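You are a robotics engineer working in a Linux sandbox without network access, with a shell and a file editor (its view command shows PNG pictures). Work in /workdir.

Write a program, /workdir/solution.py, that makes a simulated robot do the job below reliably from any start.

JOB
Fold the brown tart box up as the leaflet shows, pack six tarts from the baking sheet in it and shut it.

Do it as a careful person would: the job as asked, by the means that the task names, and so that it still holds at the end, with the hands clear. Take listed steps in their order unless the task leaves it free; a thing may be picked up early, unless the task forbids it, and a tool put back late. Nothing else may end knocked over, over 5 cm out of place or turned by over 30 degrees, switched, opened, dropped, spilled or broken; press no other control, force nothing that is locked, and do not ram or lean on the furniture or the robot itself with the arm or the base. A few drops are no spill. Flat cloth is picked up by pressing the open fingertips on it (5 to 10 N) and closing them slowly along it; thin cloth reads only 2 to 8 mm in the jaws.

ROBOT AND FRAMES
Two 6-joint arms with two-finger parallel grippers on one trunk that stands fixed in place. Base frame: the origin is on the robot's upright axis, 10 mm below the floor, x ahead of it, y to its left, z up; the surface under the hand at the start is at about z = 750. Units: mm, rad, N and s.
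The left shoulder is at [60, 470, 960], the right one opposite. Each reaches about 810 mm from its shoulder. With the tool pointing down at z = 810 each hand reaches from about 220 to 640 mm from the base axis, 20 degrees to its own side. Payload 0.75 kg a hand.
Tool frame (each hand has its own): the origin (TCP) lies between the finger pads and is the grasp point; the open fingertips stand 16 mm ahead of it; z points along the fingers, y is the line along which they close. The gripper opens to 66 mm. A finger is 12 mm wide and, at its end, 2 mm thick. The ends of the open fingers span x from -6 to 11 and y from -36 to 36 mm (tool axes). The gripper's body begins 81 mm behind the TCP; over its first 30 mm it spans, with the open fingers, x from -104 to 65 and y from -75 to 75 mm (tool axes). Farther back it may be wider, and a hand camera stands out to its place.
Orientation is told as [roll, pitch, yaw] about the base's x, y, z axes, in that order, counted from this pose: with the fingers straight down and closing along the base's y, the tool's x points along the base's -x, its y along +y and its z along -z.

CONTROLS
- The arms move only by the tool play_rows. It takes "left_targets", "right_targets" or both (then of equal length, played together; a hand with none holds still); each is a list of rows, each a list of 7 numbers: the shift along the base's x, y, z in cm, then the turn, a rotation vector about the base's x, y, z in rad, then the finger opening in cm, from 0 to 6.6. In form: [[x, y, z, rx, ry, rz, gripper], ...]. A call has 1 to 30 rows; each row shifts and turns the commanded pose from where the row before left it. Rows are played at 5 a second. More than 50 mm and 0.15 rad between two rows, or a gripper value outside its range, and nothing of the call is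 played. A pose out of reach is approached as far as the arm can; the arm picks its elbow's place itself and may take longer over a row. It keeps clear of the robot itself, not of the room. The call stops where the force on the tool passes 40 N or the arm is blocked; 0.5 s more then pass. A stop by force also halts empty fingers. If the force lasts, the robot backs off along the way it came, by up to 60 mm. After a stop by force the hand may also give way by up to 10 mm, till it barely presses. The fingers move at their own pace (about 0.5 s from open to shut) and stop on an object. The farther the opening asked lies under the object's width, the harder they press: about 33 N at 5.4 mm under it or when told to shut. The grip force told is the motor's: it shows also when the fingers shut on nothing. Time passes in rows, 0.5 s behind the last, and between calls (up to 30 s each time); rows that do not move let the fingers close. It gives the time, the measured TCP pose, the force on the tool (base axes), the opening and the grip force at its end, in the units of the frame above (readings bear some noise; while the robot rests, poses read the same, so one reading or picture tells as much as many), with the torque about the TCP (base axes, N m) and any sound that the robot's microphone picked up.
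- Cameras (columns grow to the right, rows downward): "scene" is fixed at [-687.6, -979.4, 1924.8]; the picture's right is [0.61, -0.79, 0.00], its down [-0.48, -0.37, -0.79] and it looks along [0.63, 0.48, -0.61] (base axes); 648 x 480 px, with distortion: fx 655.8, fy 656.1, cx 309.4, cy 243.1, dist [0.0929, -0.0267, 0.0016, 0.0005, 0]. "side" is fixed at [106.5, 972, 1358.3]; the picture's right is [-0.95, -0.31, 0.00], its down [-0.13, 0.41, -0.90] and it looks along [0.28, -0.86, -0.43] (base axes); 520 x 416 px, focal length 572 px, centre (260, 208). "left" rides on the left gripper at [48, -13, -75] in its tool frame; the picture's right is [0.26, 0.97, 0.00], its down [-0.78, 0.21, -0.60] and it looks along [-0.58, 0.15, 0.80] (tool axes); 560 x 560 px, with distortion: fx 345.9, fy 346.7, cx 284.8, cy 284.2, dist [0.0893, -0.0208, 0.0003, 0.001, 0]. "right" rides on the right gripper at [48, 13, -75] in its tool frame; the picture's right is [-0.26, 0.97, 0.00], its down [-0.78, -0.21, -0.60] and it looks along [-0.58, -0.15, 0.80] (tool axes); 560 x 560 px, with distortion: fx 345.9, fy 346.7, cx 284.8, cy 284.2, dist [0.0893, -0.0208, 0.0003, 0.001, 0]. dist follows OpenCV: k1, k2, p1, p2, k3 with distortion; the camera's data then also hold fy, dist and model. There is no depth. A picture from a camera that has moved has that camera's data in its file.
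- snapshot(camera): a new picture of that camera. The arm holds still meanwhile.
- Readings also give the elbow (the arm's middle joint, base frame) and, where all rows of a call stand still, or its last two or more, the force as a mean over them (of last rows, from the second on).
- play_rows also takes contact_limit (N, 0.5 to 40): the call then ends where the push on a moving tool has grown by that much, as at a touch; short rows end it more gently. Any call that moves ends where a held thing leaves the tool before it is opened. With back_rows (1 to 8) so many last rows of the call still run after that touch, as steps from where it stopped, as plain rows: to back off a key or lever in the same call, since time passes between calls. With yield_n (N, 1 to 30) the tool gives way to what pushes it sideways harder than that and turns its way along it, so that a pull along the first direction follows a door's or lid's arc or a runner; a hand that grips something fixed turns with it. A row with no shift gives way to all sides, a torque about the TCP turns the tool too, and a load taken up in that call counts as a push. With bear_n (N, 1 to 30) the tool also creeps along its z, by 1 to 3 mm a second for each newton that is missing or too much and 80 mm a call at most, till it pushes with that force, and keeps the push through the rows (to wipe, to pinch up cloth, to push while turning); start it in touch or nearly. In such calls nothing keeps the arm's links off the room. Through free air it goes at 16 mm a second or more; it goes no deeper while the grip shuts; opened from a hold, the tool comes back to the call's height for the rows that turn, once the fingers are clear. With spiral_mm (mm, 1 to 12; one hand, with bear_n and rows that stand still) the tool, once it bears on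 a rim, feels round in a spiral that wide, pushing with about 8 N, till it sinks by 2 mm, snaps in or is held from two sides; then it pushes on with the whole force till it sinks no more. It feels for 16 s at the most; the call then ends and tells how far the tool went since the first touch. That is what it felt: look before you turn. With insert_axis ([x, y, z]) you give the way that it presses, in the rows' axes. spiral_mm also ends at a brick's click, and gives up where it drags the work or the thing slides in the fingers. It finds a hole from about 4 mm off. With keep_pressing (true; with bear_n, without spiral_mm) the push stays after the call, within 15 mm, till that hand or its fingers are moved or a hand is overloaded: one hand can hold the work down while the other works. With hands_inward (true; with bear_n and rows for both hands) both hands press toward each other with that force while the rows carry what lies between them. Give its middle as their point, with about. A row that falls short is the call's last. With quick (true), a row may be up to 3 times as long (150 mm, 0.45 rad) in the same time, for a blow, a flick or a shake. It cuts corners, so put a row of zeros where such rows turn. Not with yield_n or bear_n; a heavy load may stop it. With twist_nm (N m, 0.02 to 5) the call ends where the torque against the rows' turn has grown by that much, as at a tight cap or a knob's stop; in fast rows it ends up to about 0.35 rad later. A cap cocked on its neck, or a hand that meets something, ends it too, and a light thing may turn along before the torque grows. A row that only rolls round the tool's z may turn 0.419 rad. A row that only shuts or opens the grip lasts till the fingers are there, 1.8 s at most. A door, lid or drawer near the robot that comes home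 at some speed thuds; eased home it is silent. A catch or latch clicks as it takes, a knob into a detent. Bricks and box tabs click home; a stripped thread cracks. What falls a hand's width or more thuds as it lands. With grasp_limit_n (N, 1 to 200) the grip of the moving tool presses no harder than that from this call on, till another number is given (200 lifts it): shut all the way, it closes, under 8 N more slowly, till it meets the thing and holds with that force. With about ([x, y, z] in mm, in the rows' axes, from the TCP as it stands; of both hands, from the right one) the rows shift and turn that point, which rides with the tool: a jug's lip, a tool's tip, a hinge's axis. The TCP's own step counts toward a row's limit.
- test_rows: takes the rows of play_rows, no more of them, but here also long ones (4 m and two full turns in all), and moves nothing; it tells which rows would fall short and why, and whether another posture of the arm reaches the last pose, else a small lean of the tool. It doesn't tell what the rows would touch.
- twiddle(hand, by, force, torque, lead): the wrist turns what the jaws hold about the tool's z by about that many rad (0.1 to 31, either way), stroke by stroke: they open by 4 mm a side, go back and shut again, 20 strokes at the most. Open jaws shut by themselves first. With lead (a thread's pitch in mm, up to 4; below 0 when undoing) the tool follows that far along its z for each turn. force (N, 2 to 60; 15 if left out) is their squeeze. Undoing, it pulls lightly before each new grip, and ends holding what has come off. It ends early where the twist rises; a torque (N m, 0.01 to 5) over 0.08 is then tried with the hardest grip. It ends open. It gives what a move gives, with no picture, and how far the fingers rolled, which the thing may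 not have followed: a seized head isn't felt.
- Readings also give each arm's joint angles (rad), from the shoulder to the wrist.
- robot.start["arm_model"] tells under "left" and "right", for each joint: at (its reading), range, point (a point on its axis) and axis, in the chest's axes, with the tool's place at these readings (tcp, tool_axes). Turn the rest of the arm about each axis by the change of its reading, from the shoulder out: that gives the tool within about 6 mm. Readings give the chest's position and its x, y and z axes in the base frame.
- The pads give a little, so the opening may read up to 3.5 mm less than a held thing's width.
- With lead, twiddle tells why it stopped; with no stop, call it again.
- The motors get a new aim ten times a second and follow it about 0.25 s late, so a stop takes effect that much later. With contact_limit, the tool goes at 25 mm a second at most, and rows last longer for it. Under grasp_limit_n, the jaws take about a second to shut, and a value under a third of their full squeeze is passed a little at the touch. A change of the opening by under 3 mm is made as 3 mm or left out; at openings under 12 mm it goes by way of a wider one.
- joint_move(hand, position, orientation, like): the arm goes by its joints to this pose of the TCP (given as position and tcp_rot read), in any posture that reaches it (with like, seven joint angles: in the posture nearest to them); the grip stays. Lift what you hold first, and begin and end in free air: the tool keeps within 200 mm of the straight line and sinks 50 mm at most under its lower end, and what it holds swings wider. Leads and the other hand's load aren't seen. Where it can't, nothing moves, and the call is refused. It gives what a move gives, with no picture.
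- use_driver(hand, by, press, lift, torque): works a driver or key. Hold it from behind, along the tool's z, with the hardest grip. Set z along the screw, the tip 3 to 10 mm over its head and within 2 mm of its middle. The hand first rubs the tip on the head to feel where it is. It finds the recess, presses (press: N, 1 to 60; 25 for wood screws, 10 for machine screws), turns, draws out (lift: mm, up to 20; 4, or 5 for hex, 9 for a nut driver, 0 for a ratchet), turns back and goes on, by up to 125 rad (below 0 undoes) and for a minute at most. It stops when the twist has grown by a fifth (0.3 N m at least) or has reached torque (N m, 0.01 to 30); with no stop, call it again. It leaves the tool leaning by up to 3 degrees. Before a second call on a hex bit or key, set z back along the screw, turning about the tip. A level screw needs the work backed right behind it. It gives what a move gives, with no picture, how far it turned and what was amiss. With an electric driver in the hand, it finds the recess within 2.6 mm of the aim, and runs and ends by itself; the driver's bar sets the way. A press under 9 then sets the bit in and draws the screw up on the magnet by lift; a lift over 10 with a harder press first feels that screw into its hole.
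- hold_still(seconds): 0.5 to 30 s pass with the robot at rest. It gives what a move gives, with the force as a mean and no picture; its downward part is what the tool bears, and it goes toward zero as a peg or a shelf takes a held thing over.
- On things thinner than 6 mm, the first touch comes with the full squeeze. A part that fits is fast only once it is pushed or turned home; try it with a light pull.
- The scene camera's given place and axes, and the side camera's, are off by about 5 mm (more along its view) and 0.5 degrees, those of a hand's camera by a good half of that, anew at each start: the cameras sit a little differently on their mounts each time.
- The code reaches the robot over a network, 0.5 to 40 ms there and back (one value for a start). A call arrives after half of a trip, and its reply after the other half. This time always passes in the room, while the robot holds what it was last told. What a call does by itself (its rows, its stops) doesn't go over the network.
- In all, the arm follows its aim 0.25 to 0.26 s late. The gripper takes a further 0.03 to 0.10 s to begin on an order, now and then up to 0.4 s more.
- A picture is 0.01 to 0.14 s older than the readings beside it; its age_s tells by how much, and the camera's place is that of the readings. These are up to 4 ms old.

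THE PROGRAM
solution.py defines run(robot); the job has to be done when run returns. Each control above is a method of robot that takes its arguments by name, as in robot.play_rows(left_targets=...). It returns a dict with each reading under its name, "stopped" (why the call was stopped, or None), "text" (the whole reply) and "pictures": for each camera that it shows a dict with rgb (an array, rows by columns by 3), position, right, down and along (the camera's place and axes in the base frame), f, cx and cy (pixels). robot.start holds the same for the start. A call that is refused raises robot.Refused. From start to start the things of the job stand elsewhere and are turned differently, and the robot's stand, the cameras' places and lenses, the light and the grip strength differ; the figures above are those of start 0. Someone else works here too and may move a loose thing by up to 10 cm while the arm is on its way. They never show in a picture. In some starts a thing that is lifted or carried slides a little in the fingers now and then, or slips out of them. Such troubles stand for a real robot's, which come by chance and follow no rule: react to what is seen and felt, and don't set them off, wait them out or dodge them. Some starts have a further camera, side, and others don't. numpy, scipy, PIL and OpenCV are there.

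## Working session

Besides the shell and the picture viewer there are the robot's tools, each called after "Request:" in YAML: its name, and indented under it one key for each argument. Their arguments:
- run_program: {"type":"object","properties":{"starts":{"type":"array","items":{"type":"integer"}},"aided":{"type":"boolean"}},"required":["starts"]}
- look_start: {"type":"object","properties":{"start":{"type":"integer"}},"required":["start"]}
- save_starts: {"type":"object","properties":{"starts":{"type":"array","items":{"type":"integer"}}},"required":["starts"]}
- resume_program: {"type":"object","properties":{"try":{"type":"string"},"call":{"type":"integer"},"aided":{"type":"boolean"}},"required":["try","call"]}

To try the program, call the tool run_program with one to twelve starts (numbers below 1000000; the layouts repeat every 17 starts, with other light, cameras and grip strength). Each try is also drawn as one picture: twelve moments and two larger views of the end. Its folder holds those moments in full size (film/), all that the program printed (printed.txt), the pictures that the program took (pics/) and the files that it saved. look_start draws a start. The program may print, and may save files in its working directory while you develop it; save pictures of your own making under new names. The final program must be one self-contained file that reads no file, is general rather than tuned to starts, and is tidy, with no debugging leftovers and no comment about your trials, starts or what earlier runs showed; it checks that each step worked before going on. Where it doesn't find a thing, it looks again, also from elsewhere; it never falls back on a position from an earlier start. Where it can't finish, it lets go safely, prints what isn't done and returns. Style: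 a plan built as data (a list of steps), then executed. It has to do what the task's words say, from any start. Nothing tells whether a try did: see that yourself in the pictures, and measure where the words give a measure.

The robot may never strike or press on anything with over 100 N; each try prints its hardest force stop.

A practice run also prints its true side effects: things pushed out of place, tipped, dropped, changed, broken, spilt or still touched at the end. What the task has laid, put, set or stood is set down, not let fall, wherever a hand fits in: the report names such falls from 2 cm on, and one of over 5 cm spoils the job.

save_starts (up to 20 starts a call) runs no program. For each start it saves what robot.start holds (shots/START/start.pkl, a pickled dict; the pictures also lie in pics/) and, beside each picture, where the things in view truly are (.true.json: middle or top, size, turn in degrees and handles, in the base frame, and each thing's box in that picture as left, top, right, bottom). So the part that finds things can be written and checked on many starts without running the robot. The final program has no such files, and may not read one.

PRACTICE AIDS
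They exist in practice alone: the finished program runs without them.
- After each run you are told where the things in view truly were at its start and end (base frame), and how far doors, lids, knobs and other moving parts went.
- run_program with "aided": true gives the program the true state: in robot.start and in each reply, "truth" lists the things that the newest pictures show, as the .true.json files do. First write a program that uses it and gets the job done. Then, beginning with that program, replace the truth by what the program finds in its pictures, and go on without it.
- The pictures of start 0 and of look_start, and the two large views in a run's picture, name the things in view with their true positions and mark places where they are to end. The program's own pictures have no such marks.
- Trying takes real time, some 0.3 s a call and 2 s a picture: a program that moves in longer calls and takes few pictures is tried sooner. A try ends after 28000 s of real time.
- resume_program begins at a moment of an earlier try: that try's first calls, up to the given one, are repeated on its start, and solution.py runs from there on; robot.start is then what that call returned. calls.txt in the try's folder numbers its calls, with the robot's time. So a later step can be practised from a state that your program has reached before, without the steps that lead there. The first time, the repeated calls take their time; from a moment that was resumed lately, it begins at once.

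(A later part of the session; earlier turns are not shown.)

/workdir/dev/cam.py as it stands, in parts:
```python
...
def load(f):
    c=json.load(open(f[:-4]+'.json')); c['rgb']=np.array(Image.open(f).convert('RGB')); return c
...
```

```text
truly, at the start (base frame, mm): brown tart box middle [368.0, -193.0, 733.0], turned 163.0 degrees; tart middle [423.0, 132.0, 746.0], turned -90.0 degrees; brown tart box inside top [367.0, -195.0, 734.0], turned 163.0 degrees; tart middle [501.0, 281.0, 746.0], turned 95.0 degrees; tart middle [424.0, 207.0, 746.0], turned -16.0 degrees; tart middle [500.0, 131.0, 746.0], turned -53.0 degrees; tart middle [500.0, 206.0, 746.0], turned 21.0 degrees; tart middle [424.0, 281.0, 746.0], turned 58.0 degrees; brown tart box wall top middle [407.0, -63.0, 733.0], turned to -0.0 degrees (shut 90.0, open 0.0); brown tart box front wall middle [399.0, -90.0, 733.0], turned to -0.0 degrees (shut 90.0, open 0.0); brown tart box inner wall middle [415.0, -36.0, 733.0], turned to -0.0 degrees (shut 90.0, open 0.0); brown tart box right front ear middle [272.0, -52.0, 733.0], turned to -0.0 degrees (shut 90.0, open 0.0); brown tart box right side middle [241.0, -155.0, 733.0], turned to 0.0 degrees (shut 90.0, open 0.0); baking sheet middle [462.0, 206.0, 736.0], turned 0.0 degrees; brown tart box left front ear middle [525.0, -128.0, 733.0], turned to -0.0 degrees (shut 90.0, open 0.0); brown tart box left side middle [494.0, -231.0, 733.0], turned to 0.0 degrees (shut 90.0, open 0.0)
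truly, at the end (base frame, mm): brown tart box middle [348.0, -31.0, 733.0], turned -178.0 degrees; tart middle [412.0, -68.0, 745.0], turned -16.0 degrees; brown tart box inside top [348.0, -33.0, 734.0], turned -178.0 degrees; tart middle [289.0, -69.0, 745.0], turned 16.0 degrees; tart middle [350.0, -68.0, 745.0], turned 31.0 degrees; tart middle [404.0, 0.0, 745.0], turned 58.0 degrees; tart middle [287.0, -8.0, 745.0], turned -52.0 degrees; tart middle [349.0, -5.0, 745.0], turned -84.0 degrees; tart box leaflet middle [653.0, -288.0, 864.0], turned -93.0 degrees; brown tart box left back ear middle [429.0, -107.0, 758.0], turned to 89.5 degrees (shut 90.0, open 0.0); brown tart box back wall middle [351.0, -114.0, 758.0], turned to 87.6 degrees (shut 90.0, open 0.0); brown tart box left lid wing middle [451.0, -31.0, 762.0], turned to 88.3 degrees (shut 90.0, open 0.0); brown tart box left side middle [454.0, -27.0, 758.0], turned to 90.4 degrees (shut 90.0, open 0.0); brown tart box right back ear middle [273.0, -113.0, 758.0], turned to 89.5 degrees (shut 90.0, open 0.0); brown tart box lid middle [348.0, -38.0, 782.0], turned to 93.7 degrees (shut 90.0, open 0.0); baking sheet middle [462.0, 206.0, 736.0], turned 0.0 degrees
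truly, parts that move: brown tart box wall top turns from 90 (shut) to 0 (open) degrees: -0 at the start, -0.6 to 81.1 on the way, 80.7 at the end; brown tart box front wall turns from 90 (shut) to 0 (open) degrees: -0 at the start, -0.1 to 90.6 on the way, 89.5 at the end; brown tart box inner wall turns from 90 (shut) to 0 (open) degrees: -0 at the start, -0 to 143.9 on the way, 98.4 at the end; brown tart box right front ear turns from 90 (shut) to 0 (open) degrees: -0 at the start, -36 to 149.9 on the way, 89.6 at the end; brown tart box right side turns from 90 (shut) to 0 (open) degrees: 0 at the start, 0 to 148.7 on the way, 90 at the end; brown tart box left front ear turns from 90 (shut) to 0 (open) degrees: -0 at the start, -25.7 to 134.1 on the way, 89.6 at the end; brown tart box left side turns from 90 (shut) to 0 (open) degrees: 0 at the start, 0 to 145.2 on the way, 90.4 at the end; brown tart box back wall turns from 90 (shut) to 0 (open) degrees: -0 at the start, -1.3 to 90.5 on the way, 87.6 at the end
The box is folded up, holds six tarts and is shut.

start 106: the program ran to its end; ended at 3049 s after 1817 calls; force stops 1, the hardest at 43 N; side effects: none; picture: runs/090_start106/film.png
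truly, at the start (base frame, mm): brown tart box middle [330.0, -244.0, 735.0], turned 155.0 degrees; tart middle [431.0, 163.0, 749.0], turned 138.0 degrees; brown tart box inside top [330.0, -245.0, 737.0], turned 155.0 degrees; tart middle [353.0, 201.0, 749.0], turned 175.0 degrees; tart middle [398.0, 93.0, 749.0], turned -148.0 degrees; tart middle [319.0, 131.0, 749.0], turned -111.0 degrees; tart middle [465.0, 233.0, 749.0], turned 64.0 degrees; tart middle [386.0, 271.0, 749.0], turned 101.0 degrees; baking sheet middle [392.0, 182.0, 739.0], turned 154.0 degrees; brown tart box right front ear middle [255.0, -91.0, 735.0], turned to -0.0 degrees (shut 90.0, open 0.0); brown tart box right side middle [210.0, -189.0, 735.0], turned to 0.0 degrees (shut 90.0, open 0.0); brown tart box front wall middle [375.0, -146.0, 735.0], turned to -0.0 degrees (shut 90.0, open 0.0); brown tart box wall top middle [387.0, -120.0, 735.0], turned to -0.0 degrees (shut 90.0, open 0.0); brown tart box inner wall middle [399.0, -94.0, 735.0], turned to -0.0 degrees (shut 90.0, open 0.0); brown tart box right back ear middle [166.0, -286.0, 735.0], turned to 0.0 degrees (shut 90.0, open 0.0); brown tart box back wall middle [286.0, -341.0, 735.0], turned to -0.0 degrees (shut 90.0, open 0.0)
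truly, at the end (base frame, mm): brown tart box middle [324.0, -69.0, 735.0], turned -179.0 degrees; tart middle [385.0, -102.0, 748.0], turned -140.0 degrees; brown tart box inside top [324.0, -70.0, 737.0], turned -179.0 degrees; tart middle [261.0, -103.0, 748.0], turned 107.0 degrees; tart middle [323.0, -103.0, 748.0], turned 113.0 degrees; tart middle [382.0, -40.0, 748.0], turned 138.0 degrees; tart middle [263.0, -41.0, 748.0], turned 64.0 degrees; tart middle [322.0, -39.0, 748.0], turned -137.0 degrees; tart box leaflet middle [623.0, -281.0, 866.0], turned -91.0 degrees; brown tart box left back ear middle [403.0, -146.0, 761.0], turned to 89.5 degrees (shut 90.0, open 0.0); brown tart box back wall middle [325.0, -151.0, 761.0], turned to 87.7 degrees (shut 90.0, open 0.0); baking sheet middle [392.0, 182.0, 739.0], turned 154.0 degrees; brown tart box left lid wing middle [426.0, -72.0, 763.0], turned to 90.2 degrees (shut 90.0, open 0.0); brown tart box left side middle [430.0, -67.0, 761.0], turned to 90.0 degrees (shut 90.0, open 0.0); brown tart box lid middle [324.0, -76.0, 783.0], turned to 94.8 degrees (shut 90.0, open 0.0); brown tart box right side middle [218.0, -70.0, 761.0], turned to 90.9 degrees (shut 90.0, open 0.0)
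truly, parts that move: brown tart box right front ear turns from 90 (shut) to 0 (open) degrees: -0 at the start, -42.3 to 140.3 on the way, 89.6 at the end; brown tart box right side turns from 90 (shut) to 0 (open) degrees: 0 at the start, 0 to 150.2 on the way, 90.9 at the end; brown tart box front wall turns from 90 (shut) to 0 (open) degrees: -0 at the start, -0.3 to 91 on the way, 89.5 at the end; brown tart box wall top turns from 90 (shut) to 0 (open) degrees: -0 at the start, -0.4 to 80.3 on the way, 79.6 at the end; brown tart box inner wall turns from 90 (shut) to 0 (open) degrees: -0 at the start, -0.3 to 142.3 on the way, 99.4 at the end; brown tart box right back ear turns from 90 (shut) to 0 (open) degrees: 0 at the start, -42.3 to 166.5 on the way, 89.5 at the end; brown tart box back wall turns from 90 (shut) to 0 (open) degrees: -0 at the start, -0.4 to 90.1 on the way, 87.7 at the end; brown tart box right lid wing turns from 90 (shut) to 0 (open) degrees: 0 at the start, 0 to 159 on the way, 91.6 at the end
The box is folded up, holds six tarts and is shut.

start 107: the program ran to its end; ended at 2675 s after 1651 calls; force stops 1, the hardest at 49 N; side effects: none; picture: runs/090_start107/film.png
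truly, at the start (base frame, mm): brown tart box middle [398.0, -130.0, 742.0], turned -178.0 degrees; tart middle [464.0, 312.0, 754.0], turned 78.0 degrees; brown tart box inside top [398.0, -132.0, 743.0], turned -178.0 degrees; tart middle [568.0, 271.0, 754.0], turned 41.0 degrees; tart middle [594.0, 202.0, 754.0], turned -33.0 degrees; tart middle [543.0, 341.0, 754.0], turned 115.0 degrees; tart middle [515.0, 173.0, 754.0], turned -70.0 degrees; tart middle [489.0, 243.0, 754.0], turned 4.0 degrees; brown tart box front wall middle [395.0, -23.0, 742.0], turned to -0.0 degrees (shut 90.0, open 0.0); brown tart box wall top middle [394.0, 6.0, 742.0], turned to -0.0 degrees (shut 90.0, open 0.0); brown tart box right front ear middle [263.0, -27.0, 742.0], turned to -0.0 degrees (shut 90.0, open 0.0); brown tart box inner wall middle [393.0, 34.0, 742.0], turned to -0.0 degrees (shut 90.0, open 0.0); brown tart box right side middle [266.0, -135.0, 742.0], turned to 0.0 degrees (shut 90.0, open 0.0); brown tart box left front ear middle [527.0, -19.0, 742.0], turned to -0.0 degrees (shut 90.0, open 0.0); brown tart box left side middle [530.0, -126.0, 742.0], turned to 0.0 degrees (shut 90.0, open 0.0); brown tart box back wall middle [401.0, -238.0, 742.0], turned to -0.0 degrees (shut 90.0, open 0.0)
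truly, at the end (base frame, mm): brown tart box middle [349.0, -42.0, 742.0], turned -180.0 degrees; tart middle [413.0, -82.0, 753.0], turned 77.0 degrees; brown tart box inside top [349.0, -43.0, 743.0], turned -180.0 degrees; tart middle [286.0, -76.0, 753.0], turned -77.0 degrees; tart middle [350.0, -77.0, 753.0], turned 124.0 degrees; tart middle [411.0, -20.0, 753.0], turned 40.0 degrees; tart middle [290.0, -14.0, 753.0], turned 47.0 degrees; tart middle [350.0, -15.0, 753.0], turned -61.0 degrees; brown tart box left back ear middle [427.0, -120.0, 767.0], turned to 89.5 degrees (shut 90.0, open 0.0); brown tart box back wall middle [349.0, -124.0, 767.0], turned to 87.7 degrees (shut 90.0, open 0.0); tart box leaflet middle [782.0, -207.0, 873.0], turned -96.0 degrees; brown tart box left lid wing middle [451.0, -46.0, 769.0], turned to 89.6 degrees (shut 90.0, open 0.0); brown tart box left side middle [455.0, -41.0, 767.0], turned to 89.7 degrees (shut 90.0, open 0.0); brown tart box right back ear middle [271.0, -120.0, 767.0], turned to 89.5 degrees (shut 90.0, open 0.0); brown tart box lid middle [349.0, -49.0, 789.0], turned to 94.8 degrees (shut 90.0, open 0.0); baking sheet middle [529.0, 257.0, 745.0], turned 20.0 degrees
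truly, parts that move: brown tart box front wall turns from 90 (shut) to 0 (open) degrees: -0 at the start, -0.1 to 90.6 on the way, 89.5 at the end; brown tart box wall top turns from 90 (shut) to 0 (open) degrees: -0 at the start, -0.4 to 81.5 on the way, 81.1 at the end; brown tart box right front ear turns from 90 (shut) to 0 (open) degrees: -0 at the start, -30.1 to 147.9 on the way, 89.6 at the end; brown tart box inner wall turns from 90 (shut) to 0 (open) degrees: -0 at the start, -0 to 140 on the way, 98 at the end; brown tart box right side turns from 90 (shut) to 0 (open) degrees: 0 at the start, 0 to 147.4 on the way, 89.7 at the end; brown tart box left front ear turns from 90 (shut) to 0 (open) degrees: -0 at the start, -26.4 to 131 on the way, 89.6 at the end; brown tart box left side turns from 90 (shut) to 0 (open) degrees: 0 at the start, 0 to 145.7 on the way, 89.7 at the end; brown tart box back wall turns from 90 (shut) to 0 (open) degrees: -0 at the start, -0.1 to 90.5 on the way, 87.7 at the end
The box is folded up, holds six tarts and is shut.

start 108: the program ran to its end; ended at 2781 s after 1722 calls; force stops 1, the hardest at 40 N; side effects: none; picture: runs/090_start108/film.png
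truly, at the start (base frame, mm): brown tart box middle [261.0, -219.0, 747.0], turned -179.0 degrees; tart middle [373.0, 194.0, 760.0], turned -57.0 degrees; brown tart box inside top [261.0, -221.0, 749.0], turned -179.0 degrees; tart middle [422.0, 251.0, 760.0], turned 17.0 degrees; tart middle [391.0, 80.0, 760.0], turned -94.0 degrees; tart middle [488.0, 194.0, 760.0], turned 54.0 degrees; tart middle [324.0, 137.0, 760.0], turned -131.0 degrees; tart middle [440.0, 137.0, 760.0], turned -20.0 degrees; brown tart box front wall middle [260.0, -112.0, 747.0], turned to -0.0 degrees (shut 90.0, open 0.0); brown tart box left front ear middle [392.0, -110.0, 747.0], turned to -0.0 degrees (shut 90.0, open 0.0); brown tart box wall top middle [259.0, -83.0, 747.0], turned to -0.0 degrees (shut 90.0, open 0.0); brown tart box inner wall middle [259.0, -55.0, 747.0], turned to -0.0 degrees (shut 90.0, open 0.0); brown tart box left side middle [393.0, -217.0, 747.0], turned to 0.0 degrees (shut 90.0, open 0.0); brown tart box right front ear middle [128.0, -114.0, 747.0], turned to -0.0 degrees (shut 90.0, open 0.0); brown tart box back wall middle [263.0, -327.0, 747.0], turned to -0.0 degrees (shut 90.0, open 0.0); brown tart box left back ear middle [395.0, -324.0, 747.0], turned to 0.0 degrees (shut 90.0, open 0.0)
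truly, at the end (base frame, mm): brown tart box middle [329.0, -75.0, 747.0], turned -176.0 degrees; tart middle [391.0, -107.0, 759.0], turned -26.0 degrees; brown tart box inside top [329.0, -76.0, 749.0], turned -176.0 degrees; tart middle [271.0, -115.0, 759.0], turned -50.0 degrees; tart middle [333.0, -111.0, 759.0], turned -141.0 degrees; tart middle [385.0, -46.0, 759.0], turned 7.0 degrees; tart middle [267.0, -54.0, 759.0], turned 64.0 degrees; tart middle [328.0, -50.0, 759.0], turned -84.0 degrees; tart box leaflet middle [644.0, -244.0, 879.0], turned -86.0 degrees; brown tart box left back ear middle [413.0, -147.0, 773.0], turned to 89.5 degrees (shut 90.0, open 0.0); brown tart box back wall middle [335.0, -157.0, 773.0], turned to 87.6 degrees (shut 90.0, open 0.0); brown tart box left lid wing middle [431.0, -72.0, 776.0], turned to 90.7 degrees (shut 90.0, open 0.0); brown tart box right back ear middle [258.0, -159.0, 773.0], turned to 89.5 degrees (shut 90.0, open 0.0); baking sheet middle [406.0, 166.0, 751.0], turned -41.0 degrees; brown tart box left side middle [435.0, -67.0, 773.0], turned to 89.9 degrees (shut 90.0, open 0.0); brown tart box lid middle [330.0, -82.0, 795.0], turned to 94.6 degrees (shut 90.0, open 0.0)
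truly, parts that move: brown tart box front wall turns from 90 (shut) to 0 (open) degrees: -0 at the start, -0.2 to 90.6 on the way, 89.5 at the end; brown tart box left front ear turns from 90 (shut) to 0 (open) degrees: -0 at the start, -16.9 to 134.3 on the way, 89.6 at the end; brown tart box wall top turns from 90 (shut) to 0 (open) degrees: -0 at the start, -0.3 to 82 on the way, 81.2 at the end; brown tart box inner wall turns from 90 (shut) to 0 (open) degrees: -0 at the start, -0 to 141.2 on the way, 97.9 at the end; brown tart box left side turns from 90 (shut) to 0 (open) degrees: 0 at the start, 0 to 141.8 on the way, 89.9 at the end; brown tart box right front ear turns from 90 (shut) to 0 (open) degrees: -0 at the start, -44 to 149.7 on the way, 89.6 at the end; brown tart box back wall turns from 90 (shut) to 0 (open) degrees: -0 at the start, -0.5 to 89.6 on the way, 87.6 at the end; brown tart box left back ear turns from 90 (shut) to 0 (open) degrees: 0 at the start, -16.9 to 163.9 on the way, 89.5 at the end
The box is folded up, holds six tarts and is shut.

start 109: the program ran to its end; ended at 2578 s after 1507 calls; force stops 2, the hardest at 46 N; side effects: none; picture: runs/090_start109/film.png
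truly, at the start (base frame, mm): brown tart box middle [359.0, -227.0, 742.0], turned -173.0 degrees; tart middle [471.0, 154.0, 755.0], turned -17.0 degrees; brown tart box inside top [359.0, -229.0, 743.0], turned -173.0 degrees; tart middle [420.0, 87.0, 755.0], turned -91.0 degrees; tart middle [453.0, 274.0, 755.0], turned 20.0 degrees; tart middle [402.0, 207.0, 755.0], turned -54.0 degrees; tart middle [350.0, 140.0, 755.0], turned -128.0 degrees; tart middle [523.0, 220.0, 755.0], turned 57.0 degrees; brown tart box wall top middle [343.0, -92.0, 742.0], turned to -0.0 degrees (shut 90.0, open 0.0); brown tart box inner wall middle [340.0, -64.0, 742.0], turned to -0.0 degrees (shut 90.0, open 0.0); brown tart box front wall middle [347.0, -121.0, 742.0], turned to -0.0 degrees (shut 90.0, open 0.0); brown tart box right front ear middle [216.0, -136.0, 742.0], turned to -0.0 degrees (shut 90.0, open 0.0); brown tart box left front ear middle [478.0, -105.0, 742.0], turned to -0.0 degrees (shut 90.0, open 0.0); brown tart box right side middle [228.0, -243.0, 742.0], turned to 0.0 degrees (shut 90.0, open 0.0); brown tart box left side middle [491.0, -212.0, 742.0], turned to 0.0 degrees (shut 90.0, open 0.0); baking sheet middle [436.0, 180.0, 745.0], turned -38.0 degrees
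truly, at the end (base frame, mm): brown tart box middle [335.0, -67.0, 742.0], turned -178.0 degrees; tart middle [397.0, -101.0, 754.0], turned -43.0 degrees; brown tart box inside top [335.0, -68.0, 743.0], turned -178.0 degrees; tart middle [274.0, -105.0, 754.0], turned -86.0 degrees; tart middle [338.0, -100.0, 754.0], turned -116.0 degrees; tart middle [393.0, -40.0, 754.0], turned 11.0 degrees; tart middle [277.0, -44.0, 754.0], turned 59.0 degrees; tart middle [335.0, -39.0, 754.0], turned -80.0 degrees; tart box leaflet middle [665.0, -321.0, 873.0], turned -87.0 degrees; brown tart box left back ear middle [415.0, -143.0, 767.0], turned to 89.5 degrees (shut 90.0, open 0.0); brown tart box back wall middle [337.0, -149.0, 767.0], turned to 87.6 degrees (shut 90.0, open 0.0); brown tart box left lid wing middle [437.0, -68.0, 771.0], turned to 90.3 degrees (shut 90.0, open 0.0); brown tart box left side middle [441.0, -63.0, 767.0], turned to 90.4 degrees (shut 90.0, open 0.0); brown tart box right back ear middle [259.0, -148.0, 767.0], turned to 89.5 degrees (shut 90.0, open 0.0); brown tart box lid middle [335.0, -74.0, 790.0], turned to 93.9 degrees (shut 90.0, open 0.0); baking sheet middle [436.0, 180.0, 745.0], turned -38.0 degrees
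truly, parts that move: brown tart box wall top turns from 90 (shut) to 0 (open) degrees: -0 at the start, -0.4 to 82.4 on the way, 81 at the end; brown tart box inner wall turns from 90 (shut) to 0 (open) degrees: -0 at the start, -0 to 146.7 on the way, 98.1 at the end; brown tart box front wall turns from 90 (shut) to 0 (open) degrees: -0 at the start, -0.2 to 90.6 on the way, 89.5 at the end; brown tart box right front ear turns from 90 (shut) to 0 (open) degrees: -0 at the start, -26.5 to 146.4 on the way, 89.6 at the end; brown tart box left front ear turns from 90 (shut) to 0 (open) degrees: -0 at the start, -11.5 to 137 on the way, 89.6 at the end; brown tart box right side turns from 90 (shut) to 0 (open) degrees: 0 at the start, 0 to 145.9 on the way, 90.4 at the end; brown tart box left side turns from 90 (shut) to 0 (open) degrees: 0 at the start, 0 to 140.1 on the way, 90.4 at the end; brown tart box back wall turns from 90 (shut) to 0 (open) degrees: -0 at the start, -0.1 to 90.4 on the way, 87.6 at the end
The box is folded up, holds six tarts and is shut.

start 110: the program ran to its end; ended at 2575 s after 1573 calls; force stops 1, the hardest at 40 N; side effects: none; picture: runs/090_start110/film.png
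truly, at the start (base frame, mm): brown tart box middle [441.0, -288.0, 742.0], turned -169.0 degrees; tart middle [383.0, 31.0, 755.0], turned 153.0 degrees; brown tart box inside top [441.0, -290.0, 743.0], turned -169.0 degrees; tart middle [462.0, 38.0, 755.0], turned 79.0 degrees; tart middle [535.0, 128.0, 755.0], turned 42.0 degrees; tart middle [376.0, 115.0, 755.0], turned -170.0 degrees; tart middle [542.0, 45.0, 755.0], turned 5.0 degrees; tart middle [455.0, 122.0, 755.0], turned 116.0 degrees; brown tart box front wall middle [420.0, -183.0, 742.0], turned to -0.0 degrees (shut 90.0, open 0.0); brown tart box right front ear middle [290.0, -208.0, 742.0], turned to -0.0 degrees (shut 90.0, open 0.0); brown tart box wall top middle [414.0, -155.0, 742.0], turned to -0.0 degrees (shut 90.0, open 0.0); baking sheet middle [459.0, 80.0, 746.0], turned 95.0 degrees; brown tart box inner wall middle [409.0, -127.0, 742.0], turned to -0.0 degrees (shut 90.0, open 0.0); brown tart box right side middle [311.0, -314.0, 742.0], turned to 0.0 degrees (shut 90.0, open 0.0); brown tart box left front ear middle [550.0, -157.0, 742.0], turned to -0.0 degrees (shut 90.0, open 0.0); brown tart box back wall middle [461.0, -393.0, 742.0], turned to -0.0 degrees (shut 90.0, open 0.0)
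truly, at the end (base frame, mm): brown tart box middle [356.0, -114.0, 742.0], turned 174.0 degrees; tart middle [413.0, -161.0, 754.0], turned 171.0 degrees; brown tart box inside top [355.0, -116.0, 743.0], turned 174.0 degrees; tart middle [293.0, -147.0, 754.0], turned 35.0 degrees; tart middle [356.0, -152.0, 754.0], turned 97.0 degrees; tart middle [417.0, -96.0, 754.0], turned 20.0 degrees; tart middle [296.0, -85.0, 754.0], turned -76.0 degrees; tart middle [356.0, -89.0, 754.0], turned -172.0 degrees; brown tart box left back ear middle [425.0, -201.0, 768.0], turned to 89.4 degrees (shut 90.0, open 0.0); tart box leaflet middle [758.0, -393.0, 873.0], turned -89.0 degrees; brown tart box back wall middle [347.0, -197.0, 768.0], turned to 87.6 degrees (shut 90.0, open 0.0); brown tart box left lid wing middle [456.0, -130.0, 771.0], turned to 90.4 degrees (shut 90.0, open 0.0); brown tart box left side middle [462.0, -126.0, 768.0], turned to 89.5 degrees (shut 90.0, open 0.0); brown tart box lid middle [355.0, -122.0, 791.0], turned to 93.7 degrees (shut 90.0, open 0.0); brown tart box right back ear middle [270.0, -184.0, 768.0], turned to 89.5 degrees (shut 90.0, open 0.0); brown tart box left front ear middle [441.0, -45.0, 768.0], turned to 89.6 degrees (shut 90.0, open 0.0)
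truly, parts that move: brown tart box front wall turns from 90 (shut) to 0 (open) degrees: -0 at the start, -0.1 to 90.6 on the way, 89.5 at the end; brown tart box right front ear turns from 90 (shut) to 0 (open) degrees: -0 at the start, -26.6 to 148.5 on the way, 89.6 at the end; brown tart box wall top turns from 90 (shut) to 0 (open) degrees: -0 at the start, -0.4 to 83.4 on the way, 81.5 at the end; brown tart box inner wall turns from 90 (shut) to 0 (open) degrees: -0 at the start, -0 to 143.7 on the way, 97.6 at the end; brown tart box right side turns from 90 (shut) to 0 (open) degrees: 0 at the start, 0 to 145.8 on the way, 90 at the end; brown tart box left front ear turns from 90 (shut) to 0 (open) degrees: -0 at the start, -49.4 to 139.4 on the way, 89.6 at the end; brown tart box back wall turns from 90 (shut) to 0 (open) degrees: -0 at the start, -0.3 to 87.7 on the way, 87.6 at the end; brown tart box right back ear turns from 90 (shut) to 0 (open) degrees: 0 at the start, -26.5 to 165.4 on the way, 89.5 at the end
The box is folded up, holds six tarts and is shut.

start 111: the program ran to its end; ended at 2609 s after 1580 calls; force stops 2, the hardest at 48 N; side effects: none; picture: runs/090_start111/film.png
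truly, at the start (base frame, mm): brown tart box middle [338.0, -264.0, 744.0], turned -152.0 degrees; tart middle [428.0, 162.0, 757.0], turned -171.0 degrees; brown tart box inside top [339.0, -266.0, 746.0], turned -152.0 degrees; tart middle [325.0, 196.0, 757.0], turned 152.0 degrees; tart middle [397.0, 229.0, 757.0], turned 115.0 degrees; tart middle [356.0, 129.0, 757.0], turned -134.0 degrees; tart middle [459.0, 95.0, 757.0], turned -97.0 degrees; tart middle [386.0, 61.0, 757.0], turned -60.0 degrees; baking sheet middle [392.0, 145.0, 748.0], turned -155.0 degrees; brown tart box front wall middle [289.0, -169.0, 744.0], turned to -0.0 degrees (shut 90.0, open 0.0); brown tart box wall top middle [275.0, -144.0, 744.0], turned to -0.0 degrees (shut 90.0, open 0.0); brown tart box inner wall middle [262.0, -119.0, 744.0], turned to -0.0 degrees (shut 90.0, open 0.0); brown tart box left front ear middle [405.0, -108.0, 744.0], turned to -0.0 degrees (shut 90.0, open 0.0); brown tart box left side middle [455.0, -203.0, 744.0], turned to 0.0 degrees (shut 90.0, open 0.0); brown tart box right front ear middle [172.0, -230.0, 744.0], turned to -0.0 degrees (shut 90.0, open 0.0); brown tart box right side middle [221.0, -326.0, 744.0], turned to 0.0 degrees (shut 90.0, open 0.0)
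truly, at the end (base frame, mm): brown tart box middle [351.0, -77.0, 744.0], turned 174.0 degrees; tart middle [409.0, -122.0, 756.0], turned -116.0 degrees; brown tart box inside top [351.0, -79.0, 746.0], turned 174.0 degrees; tart middle [285.0, -106.0, 756.0], turned 118.0 degrees; tart middle [349.0, -112.0, 756.0], turned 134.0 degrees; tart middle [411.0, -57.0, 756.0], turned -117.0 degrees; tart middle [293.0, -42.0, 756.0], turned 151.0 degrees; tart middle [353.0, -49.0, 756.0], turned -61.0 degrees; brown tart box left back ear middle [421.0, -163.0, 769.0], turned to 89.5 degrees (shut 90.0, open 0.0); tart box leaflet middle [738.0, -245.0, 875.0], turned -84.0 degrees; brown tart box back wall middle [343.0, -159.0, 770.0], turned to 87.6 degrees (shut 90.0, open 0.0); brown tart box left lid wing middle [453.0, -92.0, 773.0], turned to 88.4 degrees (shut 90.0, open 0.0); brown tart box left side middle [457.0, -88.0, 770.0], turned to 90.6 degrees (shut 90.0, open 0.0); brown tart box lid middle [350.0, -84.0, 793.0], turned to 94.0 degrees (shut 90.0, open 0.0); brown tart box right back ear middle [266.0, -147.0, 769.0], turned to 89.5 degrees (shut 90.0, open 0.0); baking sheet middle [392.0, 148.0, 748.0], turned -156.0 degrees
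truly, parts that move: brown tart box front wall turns from 90 (shut) to 0 (open) degrees: -0 at the start, -0.1 to 90.6 on the way, 89.5 at the end; brown tart box wall top turns from 90 (shut) to 0 (open) degrees: -0 at the start, -0.3 to 81.2 on the way, 80.8 at the end; brown tart box inner wall turns from 90 (shut) to 0 (open) degrees: -0 at the start, -0 to 138.1 on the way, 98.3 at the end; brown tart box left front ear turns from 90 (shut) to 0 (open) degrees: -0 at the start, -24.2 to 134.6 on the way, 89.6 at the end; brown tart box left side turns from 90 (shut) to 0 (open) degrees: 0 at the start, 0 to 144.9 on the way, 90.6 at the end; brown tart box right front ear turns from 90 (shut) to 0 (open) degrees: -0 at the start, -38.4 to 147.4 on the way, 89.6 at the end; brown tart box right side turns from 90 (shut) to 0 (open) degrees: 0 at the start, 0 to 149.3 on the way, 90.9 at the end; brown tart box back wall turns from 90 (shut) to 0 (open) degrees: -0 at the start, -0.4 to 90 on the way, 87.6 at the end
The box is folded up, holds six tarts and is shut.

start 112: the program ran to its end; ended at 2725 s after 1686 calls; force stops 3, the hardest at 43 N; side effects: none; picture: runs/090_start112/film.png
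truly, at the start (base frame, mm): brown tart box middle [362.0, -92.0, 747.0], turned -152.0 degrees; tart middle [402.0, 257.0, 760.0], turned -14.0 degrees; brown tart box inside top [363.0, -94.0, 748.0], turned -152.0 degrees; tart middle [283.0, 237.0, 760.0], turned -125.0 degrees; tart middle [450.0, 326.0, 760.0], turned 60.0 degrees; tart middle [331.0, 306.0, 760.0], turned -51.0 degrees; tart middle [378.0, 375.0, 760.0], turned 23.0 degrees; tart middle [354.0, 188.0, 760.0], turned -88.0 degrees; baking sheet middle [366.0, 281.0, 750.0], turned -35.0 degrees; brown tart box front wall middle [313.0, 3.0, 747.0], turned to -0.0 degrees (shut 90.0, open 0.0); brown tart box wall top middle [299.0, 29.0, 747.0], turned to -0.0 degrees (shut 90.0, open 0.0); brown tart box inner wall middle [286.0, 54.0, 747.0], turned to -0.0 degrees (shut 90.0, open 0.0); brown tart box right front ear middle [196.0, -58.0, 747.0], turned to -0.0 degrees (shut 90.0, open 0.0); brown tart box right side middle [245.0, -153.0, 747.0], turned to 0.0 degrees (shut 90.0, open 0.0); brown tart box left front ear middle [430.0, 64.0, 747.0], turned to -0.0 degrees (shut 90.0, open 0.0); brown tart box left side middle [480.0, -31.0, 747.0], turned to 0.0 degrees (shut 90.0, open 0.0)
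truly, at the end (base frame, mm): brown tart box middle [358.0, -29.0, 747.0], turned 179.0 degrees; tart middle [415.0, -65.0, 759.0], turned -30.0 degrees; brown tart box inside top [358.0, -30.0, 748.0], turned 179.0 degrees; tart middle [297.0, -62.0, 759.0], turned 155.0 degrees; tart middle [354.0, -62.0, 759.0], turned 34.0 degrees; tart middle [415.0, -3.0, 759.0], turned -13.0 degrees; tart middle [300.0, -1.0, 759.0], turned 60.0 degrees; tart middle [357.0, -3.0, 759.0], turned 3.0 degrees; baking sheet middle [366.0, 281.0, 750.0], turned -35.0 degrees; tart box leaflet middle [722.0, -177.0, 878.0], turned -94.0 degrees; brown tart box left back ear middle [434.0, -109.0, 772.0], turned to 89.5 degrees (shut 90.0, open 0.0); brown tart box back wall middle [356.0, -111.0, 772.0], turned to 87.6 degrees (shut 90.0, open 0.0); brown tart box left lid wing middle [460.0, -35.0, 776.0], turned to 88.5 degrees (shut 90.0, open 0.0); brown tart box left side middle [464.0, -31.0, 772.0], turned to 89.9 degrees (shut 90.0, open 0.0); brown tart box lid middle [357.0, -36.0, 796.0], turned to 93.8 degrees (shut 90.0, open 0.0); brown tart box right back ear middle [278.0, -106.0, 772.0], turned to 89.5 degrees (shut 90.0, open 0.0)
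truly, parts that move: brown tart box front wall turns from 90 (shut) to 0 (open) degrees: -0 at the start, -0.8 to 90.6 on the way, 89.5 at the end; brown tart box wall top turns from 90 (shut) to 0 (open) degrees: -0 at the start, -1.6 to 79.7 on the way, 79.3 at the end; brown tart box inner wall turns from 90 (shut) to 0 (open) degrees: -0 at the start, -0 to 144.6 on the way, 99.8 at the end; brown tart box right front ear turns from 90 (shut) to 0 (open) degrees: -0 at the start, -27.4 to 150.7 on the way, 89.6 at the end; brown tart box right side turns from 90 (shut) to 0 (open) degrees: 0 at the start, 0 to 146.1 on the way, 90.3 at the end; brown tart box left front ear turns from 90 (shut) to 0 (open) degrees: -0 at the start, -39.8 to 137.9 on the way, 89.6 at the end; brown tart box left side turns from 90 (shut) to 0 (open) degrees: 0 at the start, 0 to 149.6 on the way, 89.9 at the end; brown tart box right back ear turns from 90 (shut) to 0 (open) degrees: 0 at the start, -27.3 to 161.3 on the way, 89.5 at the end
The box is folded up, holds six tarts and is shut.

start 113: the program ran to its end; ended at 2544 s after 1586 calls; force stops 1, the hardest at 47 N; side effects: none; picture: runs/090_start113/film.png
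truly, at the start (base frame, mm): brown tart box middle [341.0, -203.0, 746.0], turned 167.0 degrees; tart middle [506.0, 239.0, 759.0], turned 75.0 degrees; brown tart box inside top [341.0, -205.0, 748.0], turned 167.0 degrees; tart middle [477.0, 158.0, 759.0], turned 1.0 degrees; tart middle [406.0, 184.0, 759.0], turned -36.0 degrees; tart middle [435.0, 265.0, 759.0], turned 38.0 degrees; tart middle [449.0, 77.0, 759.0], turned -73.0 degrees; tart middle [377.0, 103.0, 759.0], turned -110.0 degrees; brown tart box right front ear middle [237.0, -68.0, 746.0], turned to -0.0 degrees (shut 90.0, open 0.0); brown tart box front wall middle [366.0, -99.0, 746.0], turned to -0.0 degrees (shut 90.0, open 0.0); brown tart box wall top middle [372.0, -70.0, 746.0], turned to -0.0 degrees (shut 90.0, open 0.0); brown tart box inner wall middle [379.0, -43.0, 746.0], turned to -0.0 degrees (shut 90.0, open 0.0); brown tart box right side middle [213.0, -173.0, 746.0], turned to 0.0 degrees (shut 90.0, open 0.0); brown tart box left front ear middle [494.0, -128.0, 746.0], turned to -0.0 degrees (shut 90.0, open 0.0); brown tart box right back ear middle [189.0, -277.0, 746.0], turned to 0.0 degrees (shut 90.0, open 0.0); baking sheet middle [442.0, 171.0, 750.0], turned -20.0 degrees
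truly, at the end (base frame, mm): brown tart box middle [325.0, -50.0, 746.0], turned 175.0 degrees; tart middle [383.0, -91.0, 758.0], turned -121.0 degrees; brown tart box inside top [325.0, -52.0, 748.0], turned 175.0 degrees; tart middle [262.0, -82.0, 758.0], turned -6.0 degrees; tart middle [324.0, -85.0, 758.0], turned -27.0 degrees; tart middle [387.0, -28.0, 758.0], turned -10.0 degrees; tart middle [267.0, -20.0, 758.0], turned 37.0 degrees; tart middle [330.0, -23.0, 758.0], turned -74.0 degrees; tart box leaflet middle [683.0, -337.0, 877.0], turned -96.0 degrees; brown tart box left back ear middle [397.0, -134.0, 772.0], turned to 90.0 degrees (shut 90.0, open 0.0); brown tart box back wall middle [319.0, -132.0, 772.0], turned to 87.7 degrees (shut 90.0, open 0.0); brown tart box left lid wing middle [426.0, -63.0, 775.0], turned to 90.6 degrees (shut 90.0, open 0.0); brown tart box left side middle [432.0, -59.0, 772.0], turned to 89.6 degrees (shut 90.0, open 0.0); brown tart box lid middle [325.0, -57.0, 795.0], turned to 94.1 degrees (shut 90.0, open 0.0); brown tart box right back ear middle [241.0, -122.0, 771.0], turned to 89.6 degrees (shut 90.0, open 0.0); baking sheet middle [442.0, 171.0, 750.0], turned -20.0 degrees
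truly, parts that move: brown tart box right front ear turns from 90 (shut) to 0 (open) degrees: -0 at the start, -64 to 145.1 on the way, 89.6 at the end; brown tart box front wall turns from 90 (shut) to 0 (open) degrees: -0 at the start, -0.2 to 90.6 on the way, 89.5 at the end; brown tart box wall top turns from 90 (shut) to 0 (open) degrees: -0 at the start, -0.3 to 80.8 on the way, 80.7 at the end; brown tart box inner wall turns from 90 (shut) to 0 (open) degrees: -0 at the start, -0 to 145.4 on the way, 98.3 at the end; brown tart box right side turns from 90 (shut) to 0 (open) degrees: 0 at the start, 0 to 156.4 on the way, 90.7 at the end; brown tart box left front ear turns from 90 (shut) to 0 (open) degrees: -0 at the start, -30.9 to 138.3 on the way, 89.6 at the end; brown tart box right back ear turns from 90 (shut) to 0 (open) degrees: 0 at the start, -64 to 166.1 on the way, 89.6 at the end; brown tart box back wall turns from 90 (shut) to 0 (open) degrees: -0 at the start, -0.4 to 89.6 on the way, 87.7 at the end
The box is folded up, holds six tarts and is shut.
```

View /workdir/runs/090_start110/film.png

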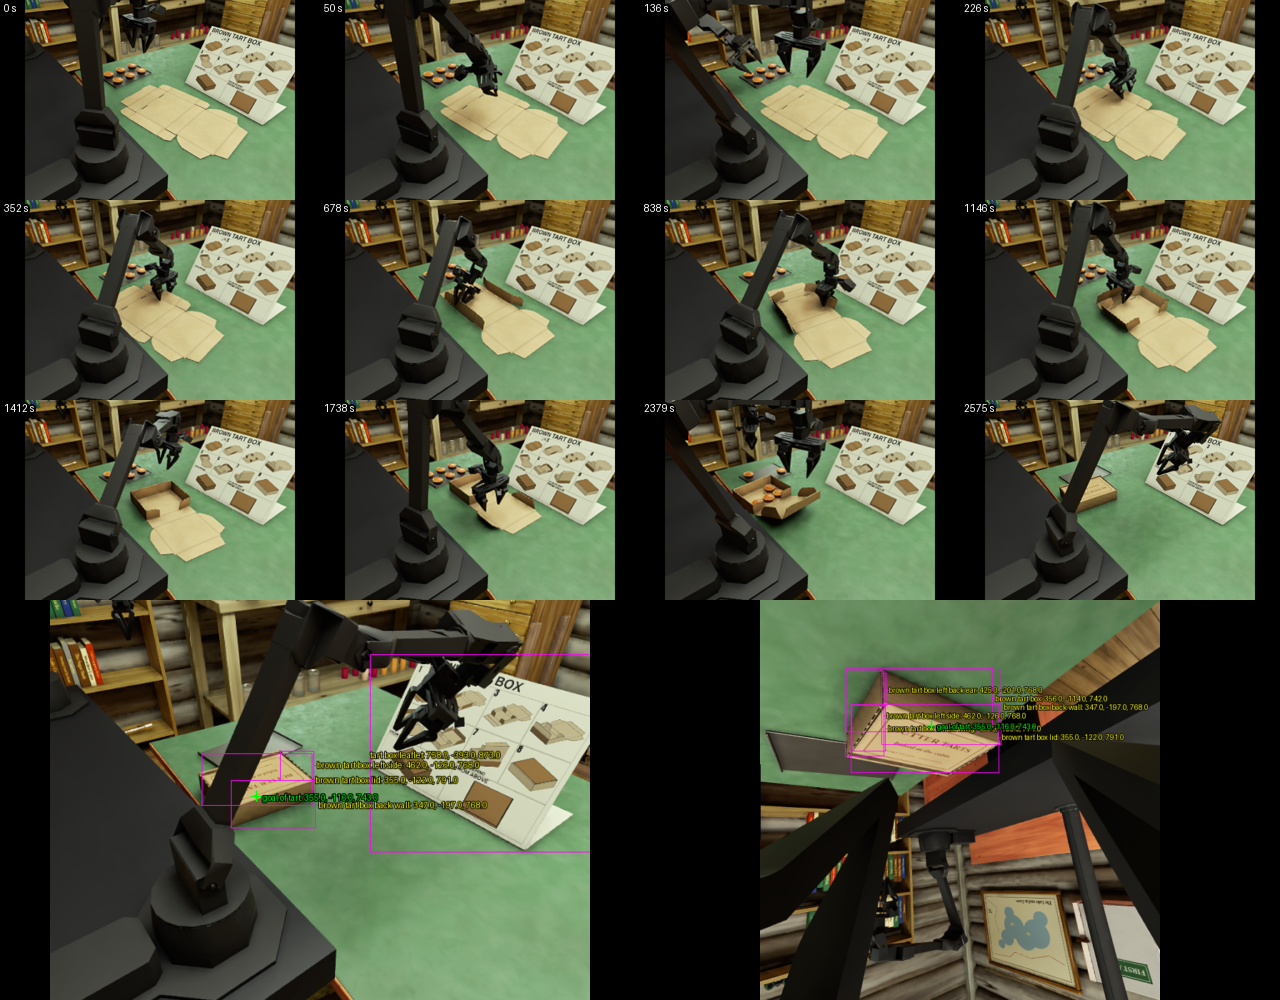

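```bash
cd /workdir; ls runs/090_start110 runs/090_start110/film; ls runs/090_start110/pics | tail -4; head -5 runs/090_start110/calls.txt | cut -c1-250; grep -c . runs/090_start110/calls.txt; grep -ih "heard\|left the tool\|stopped" runs/090_start110/calls.txt | cut -c1-250 | head -20; df -h /workdir | tail -1
```

```text
runs/090_start110:
calls.txt
film
film.png
pics
printed.txt
solution.py

runs/090_start110/film:
00_0s.png
01_50s.png
02_136s.png
03_226s.png
04_352s.png
05_678s.png
06_838s.png
07_1146s.png
08_1412s.png
09_1738s.png
10_2379s.png
11_2575s.png
973_right.json
973_right.png
976_right.json
976_right.png
1 0.1 s snapshot
2 0.8 s joint_move
3 0.8 s snapshot
4 1.6 s joint_move
5 4.2 s play_rows
1573
/dev/vda        252G   17G   65G  20% /
```

```bash
cd /workdir; cmp solution.py dev/final_090.py && cmp solution.py runs/090_start110/solution.py && echo same; cat > dev/ends.py <<'EOF'
import sys,glob,json,cv2,numpy as np
run=sys.argv[1]; centres=eval(sys.argv[2]); tiles=[]
for s,(x,y,z) in centres.items():
    fs=sorted(glob.glob(f'/workdir/runs/{run}_start{s}/pics/*_right.png'),key=lambda f:int(f.split('/')[-1].split('_')[0]))[-2:]
    for f in fs:
        c=json.load(open(f[:-3]+'json')); im=cv2.imread(f); d=np.array([x,y,z+35.])-c['position']
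        a=d@c['along']; u,v=c['cx']+c['f']*(d@c['right'])/a,c['cy']+c['f']*(d@c['down'])/a; r=c['f']*160/a
        k=300/(2*r); t=cv2.warpAffine(im,np.array([[k,0,150-k*u],[0,k,150-k*v]]),(300,300),flags=cv2.INTER_AREA)
        cv2.putText(t,str(s),(3,16),0,.55,(255,255,255),2); tiles.append(t)
while len(tiles)%6: tiles.append(tiles[0]*0)
cv2.imwrite('/tmp/ends.png',np.vstack([np.hstack(tiles[i:i+6]) for i in range(0,len(tiles),6)]))
EOF
python3 dev/ends.py 090 "{102:(306,-84,751),103:(374,-38,732),104:(325,-68,740),105:(348,-31,733),106:(324,-69,735),107:(349,-42,742),108:(329,-75,747),109:(335,-67,742),110:(356,-114,742),111:(351,-77,744),112:(358,-29,747),113:(325,-50,746)}"
```

```text
same
```

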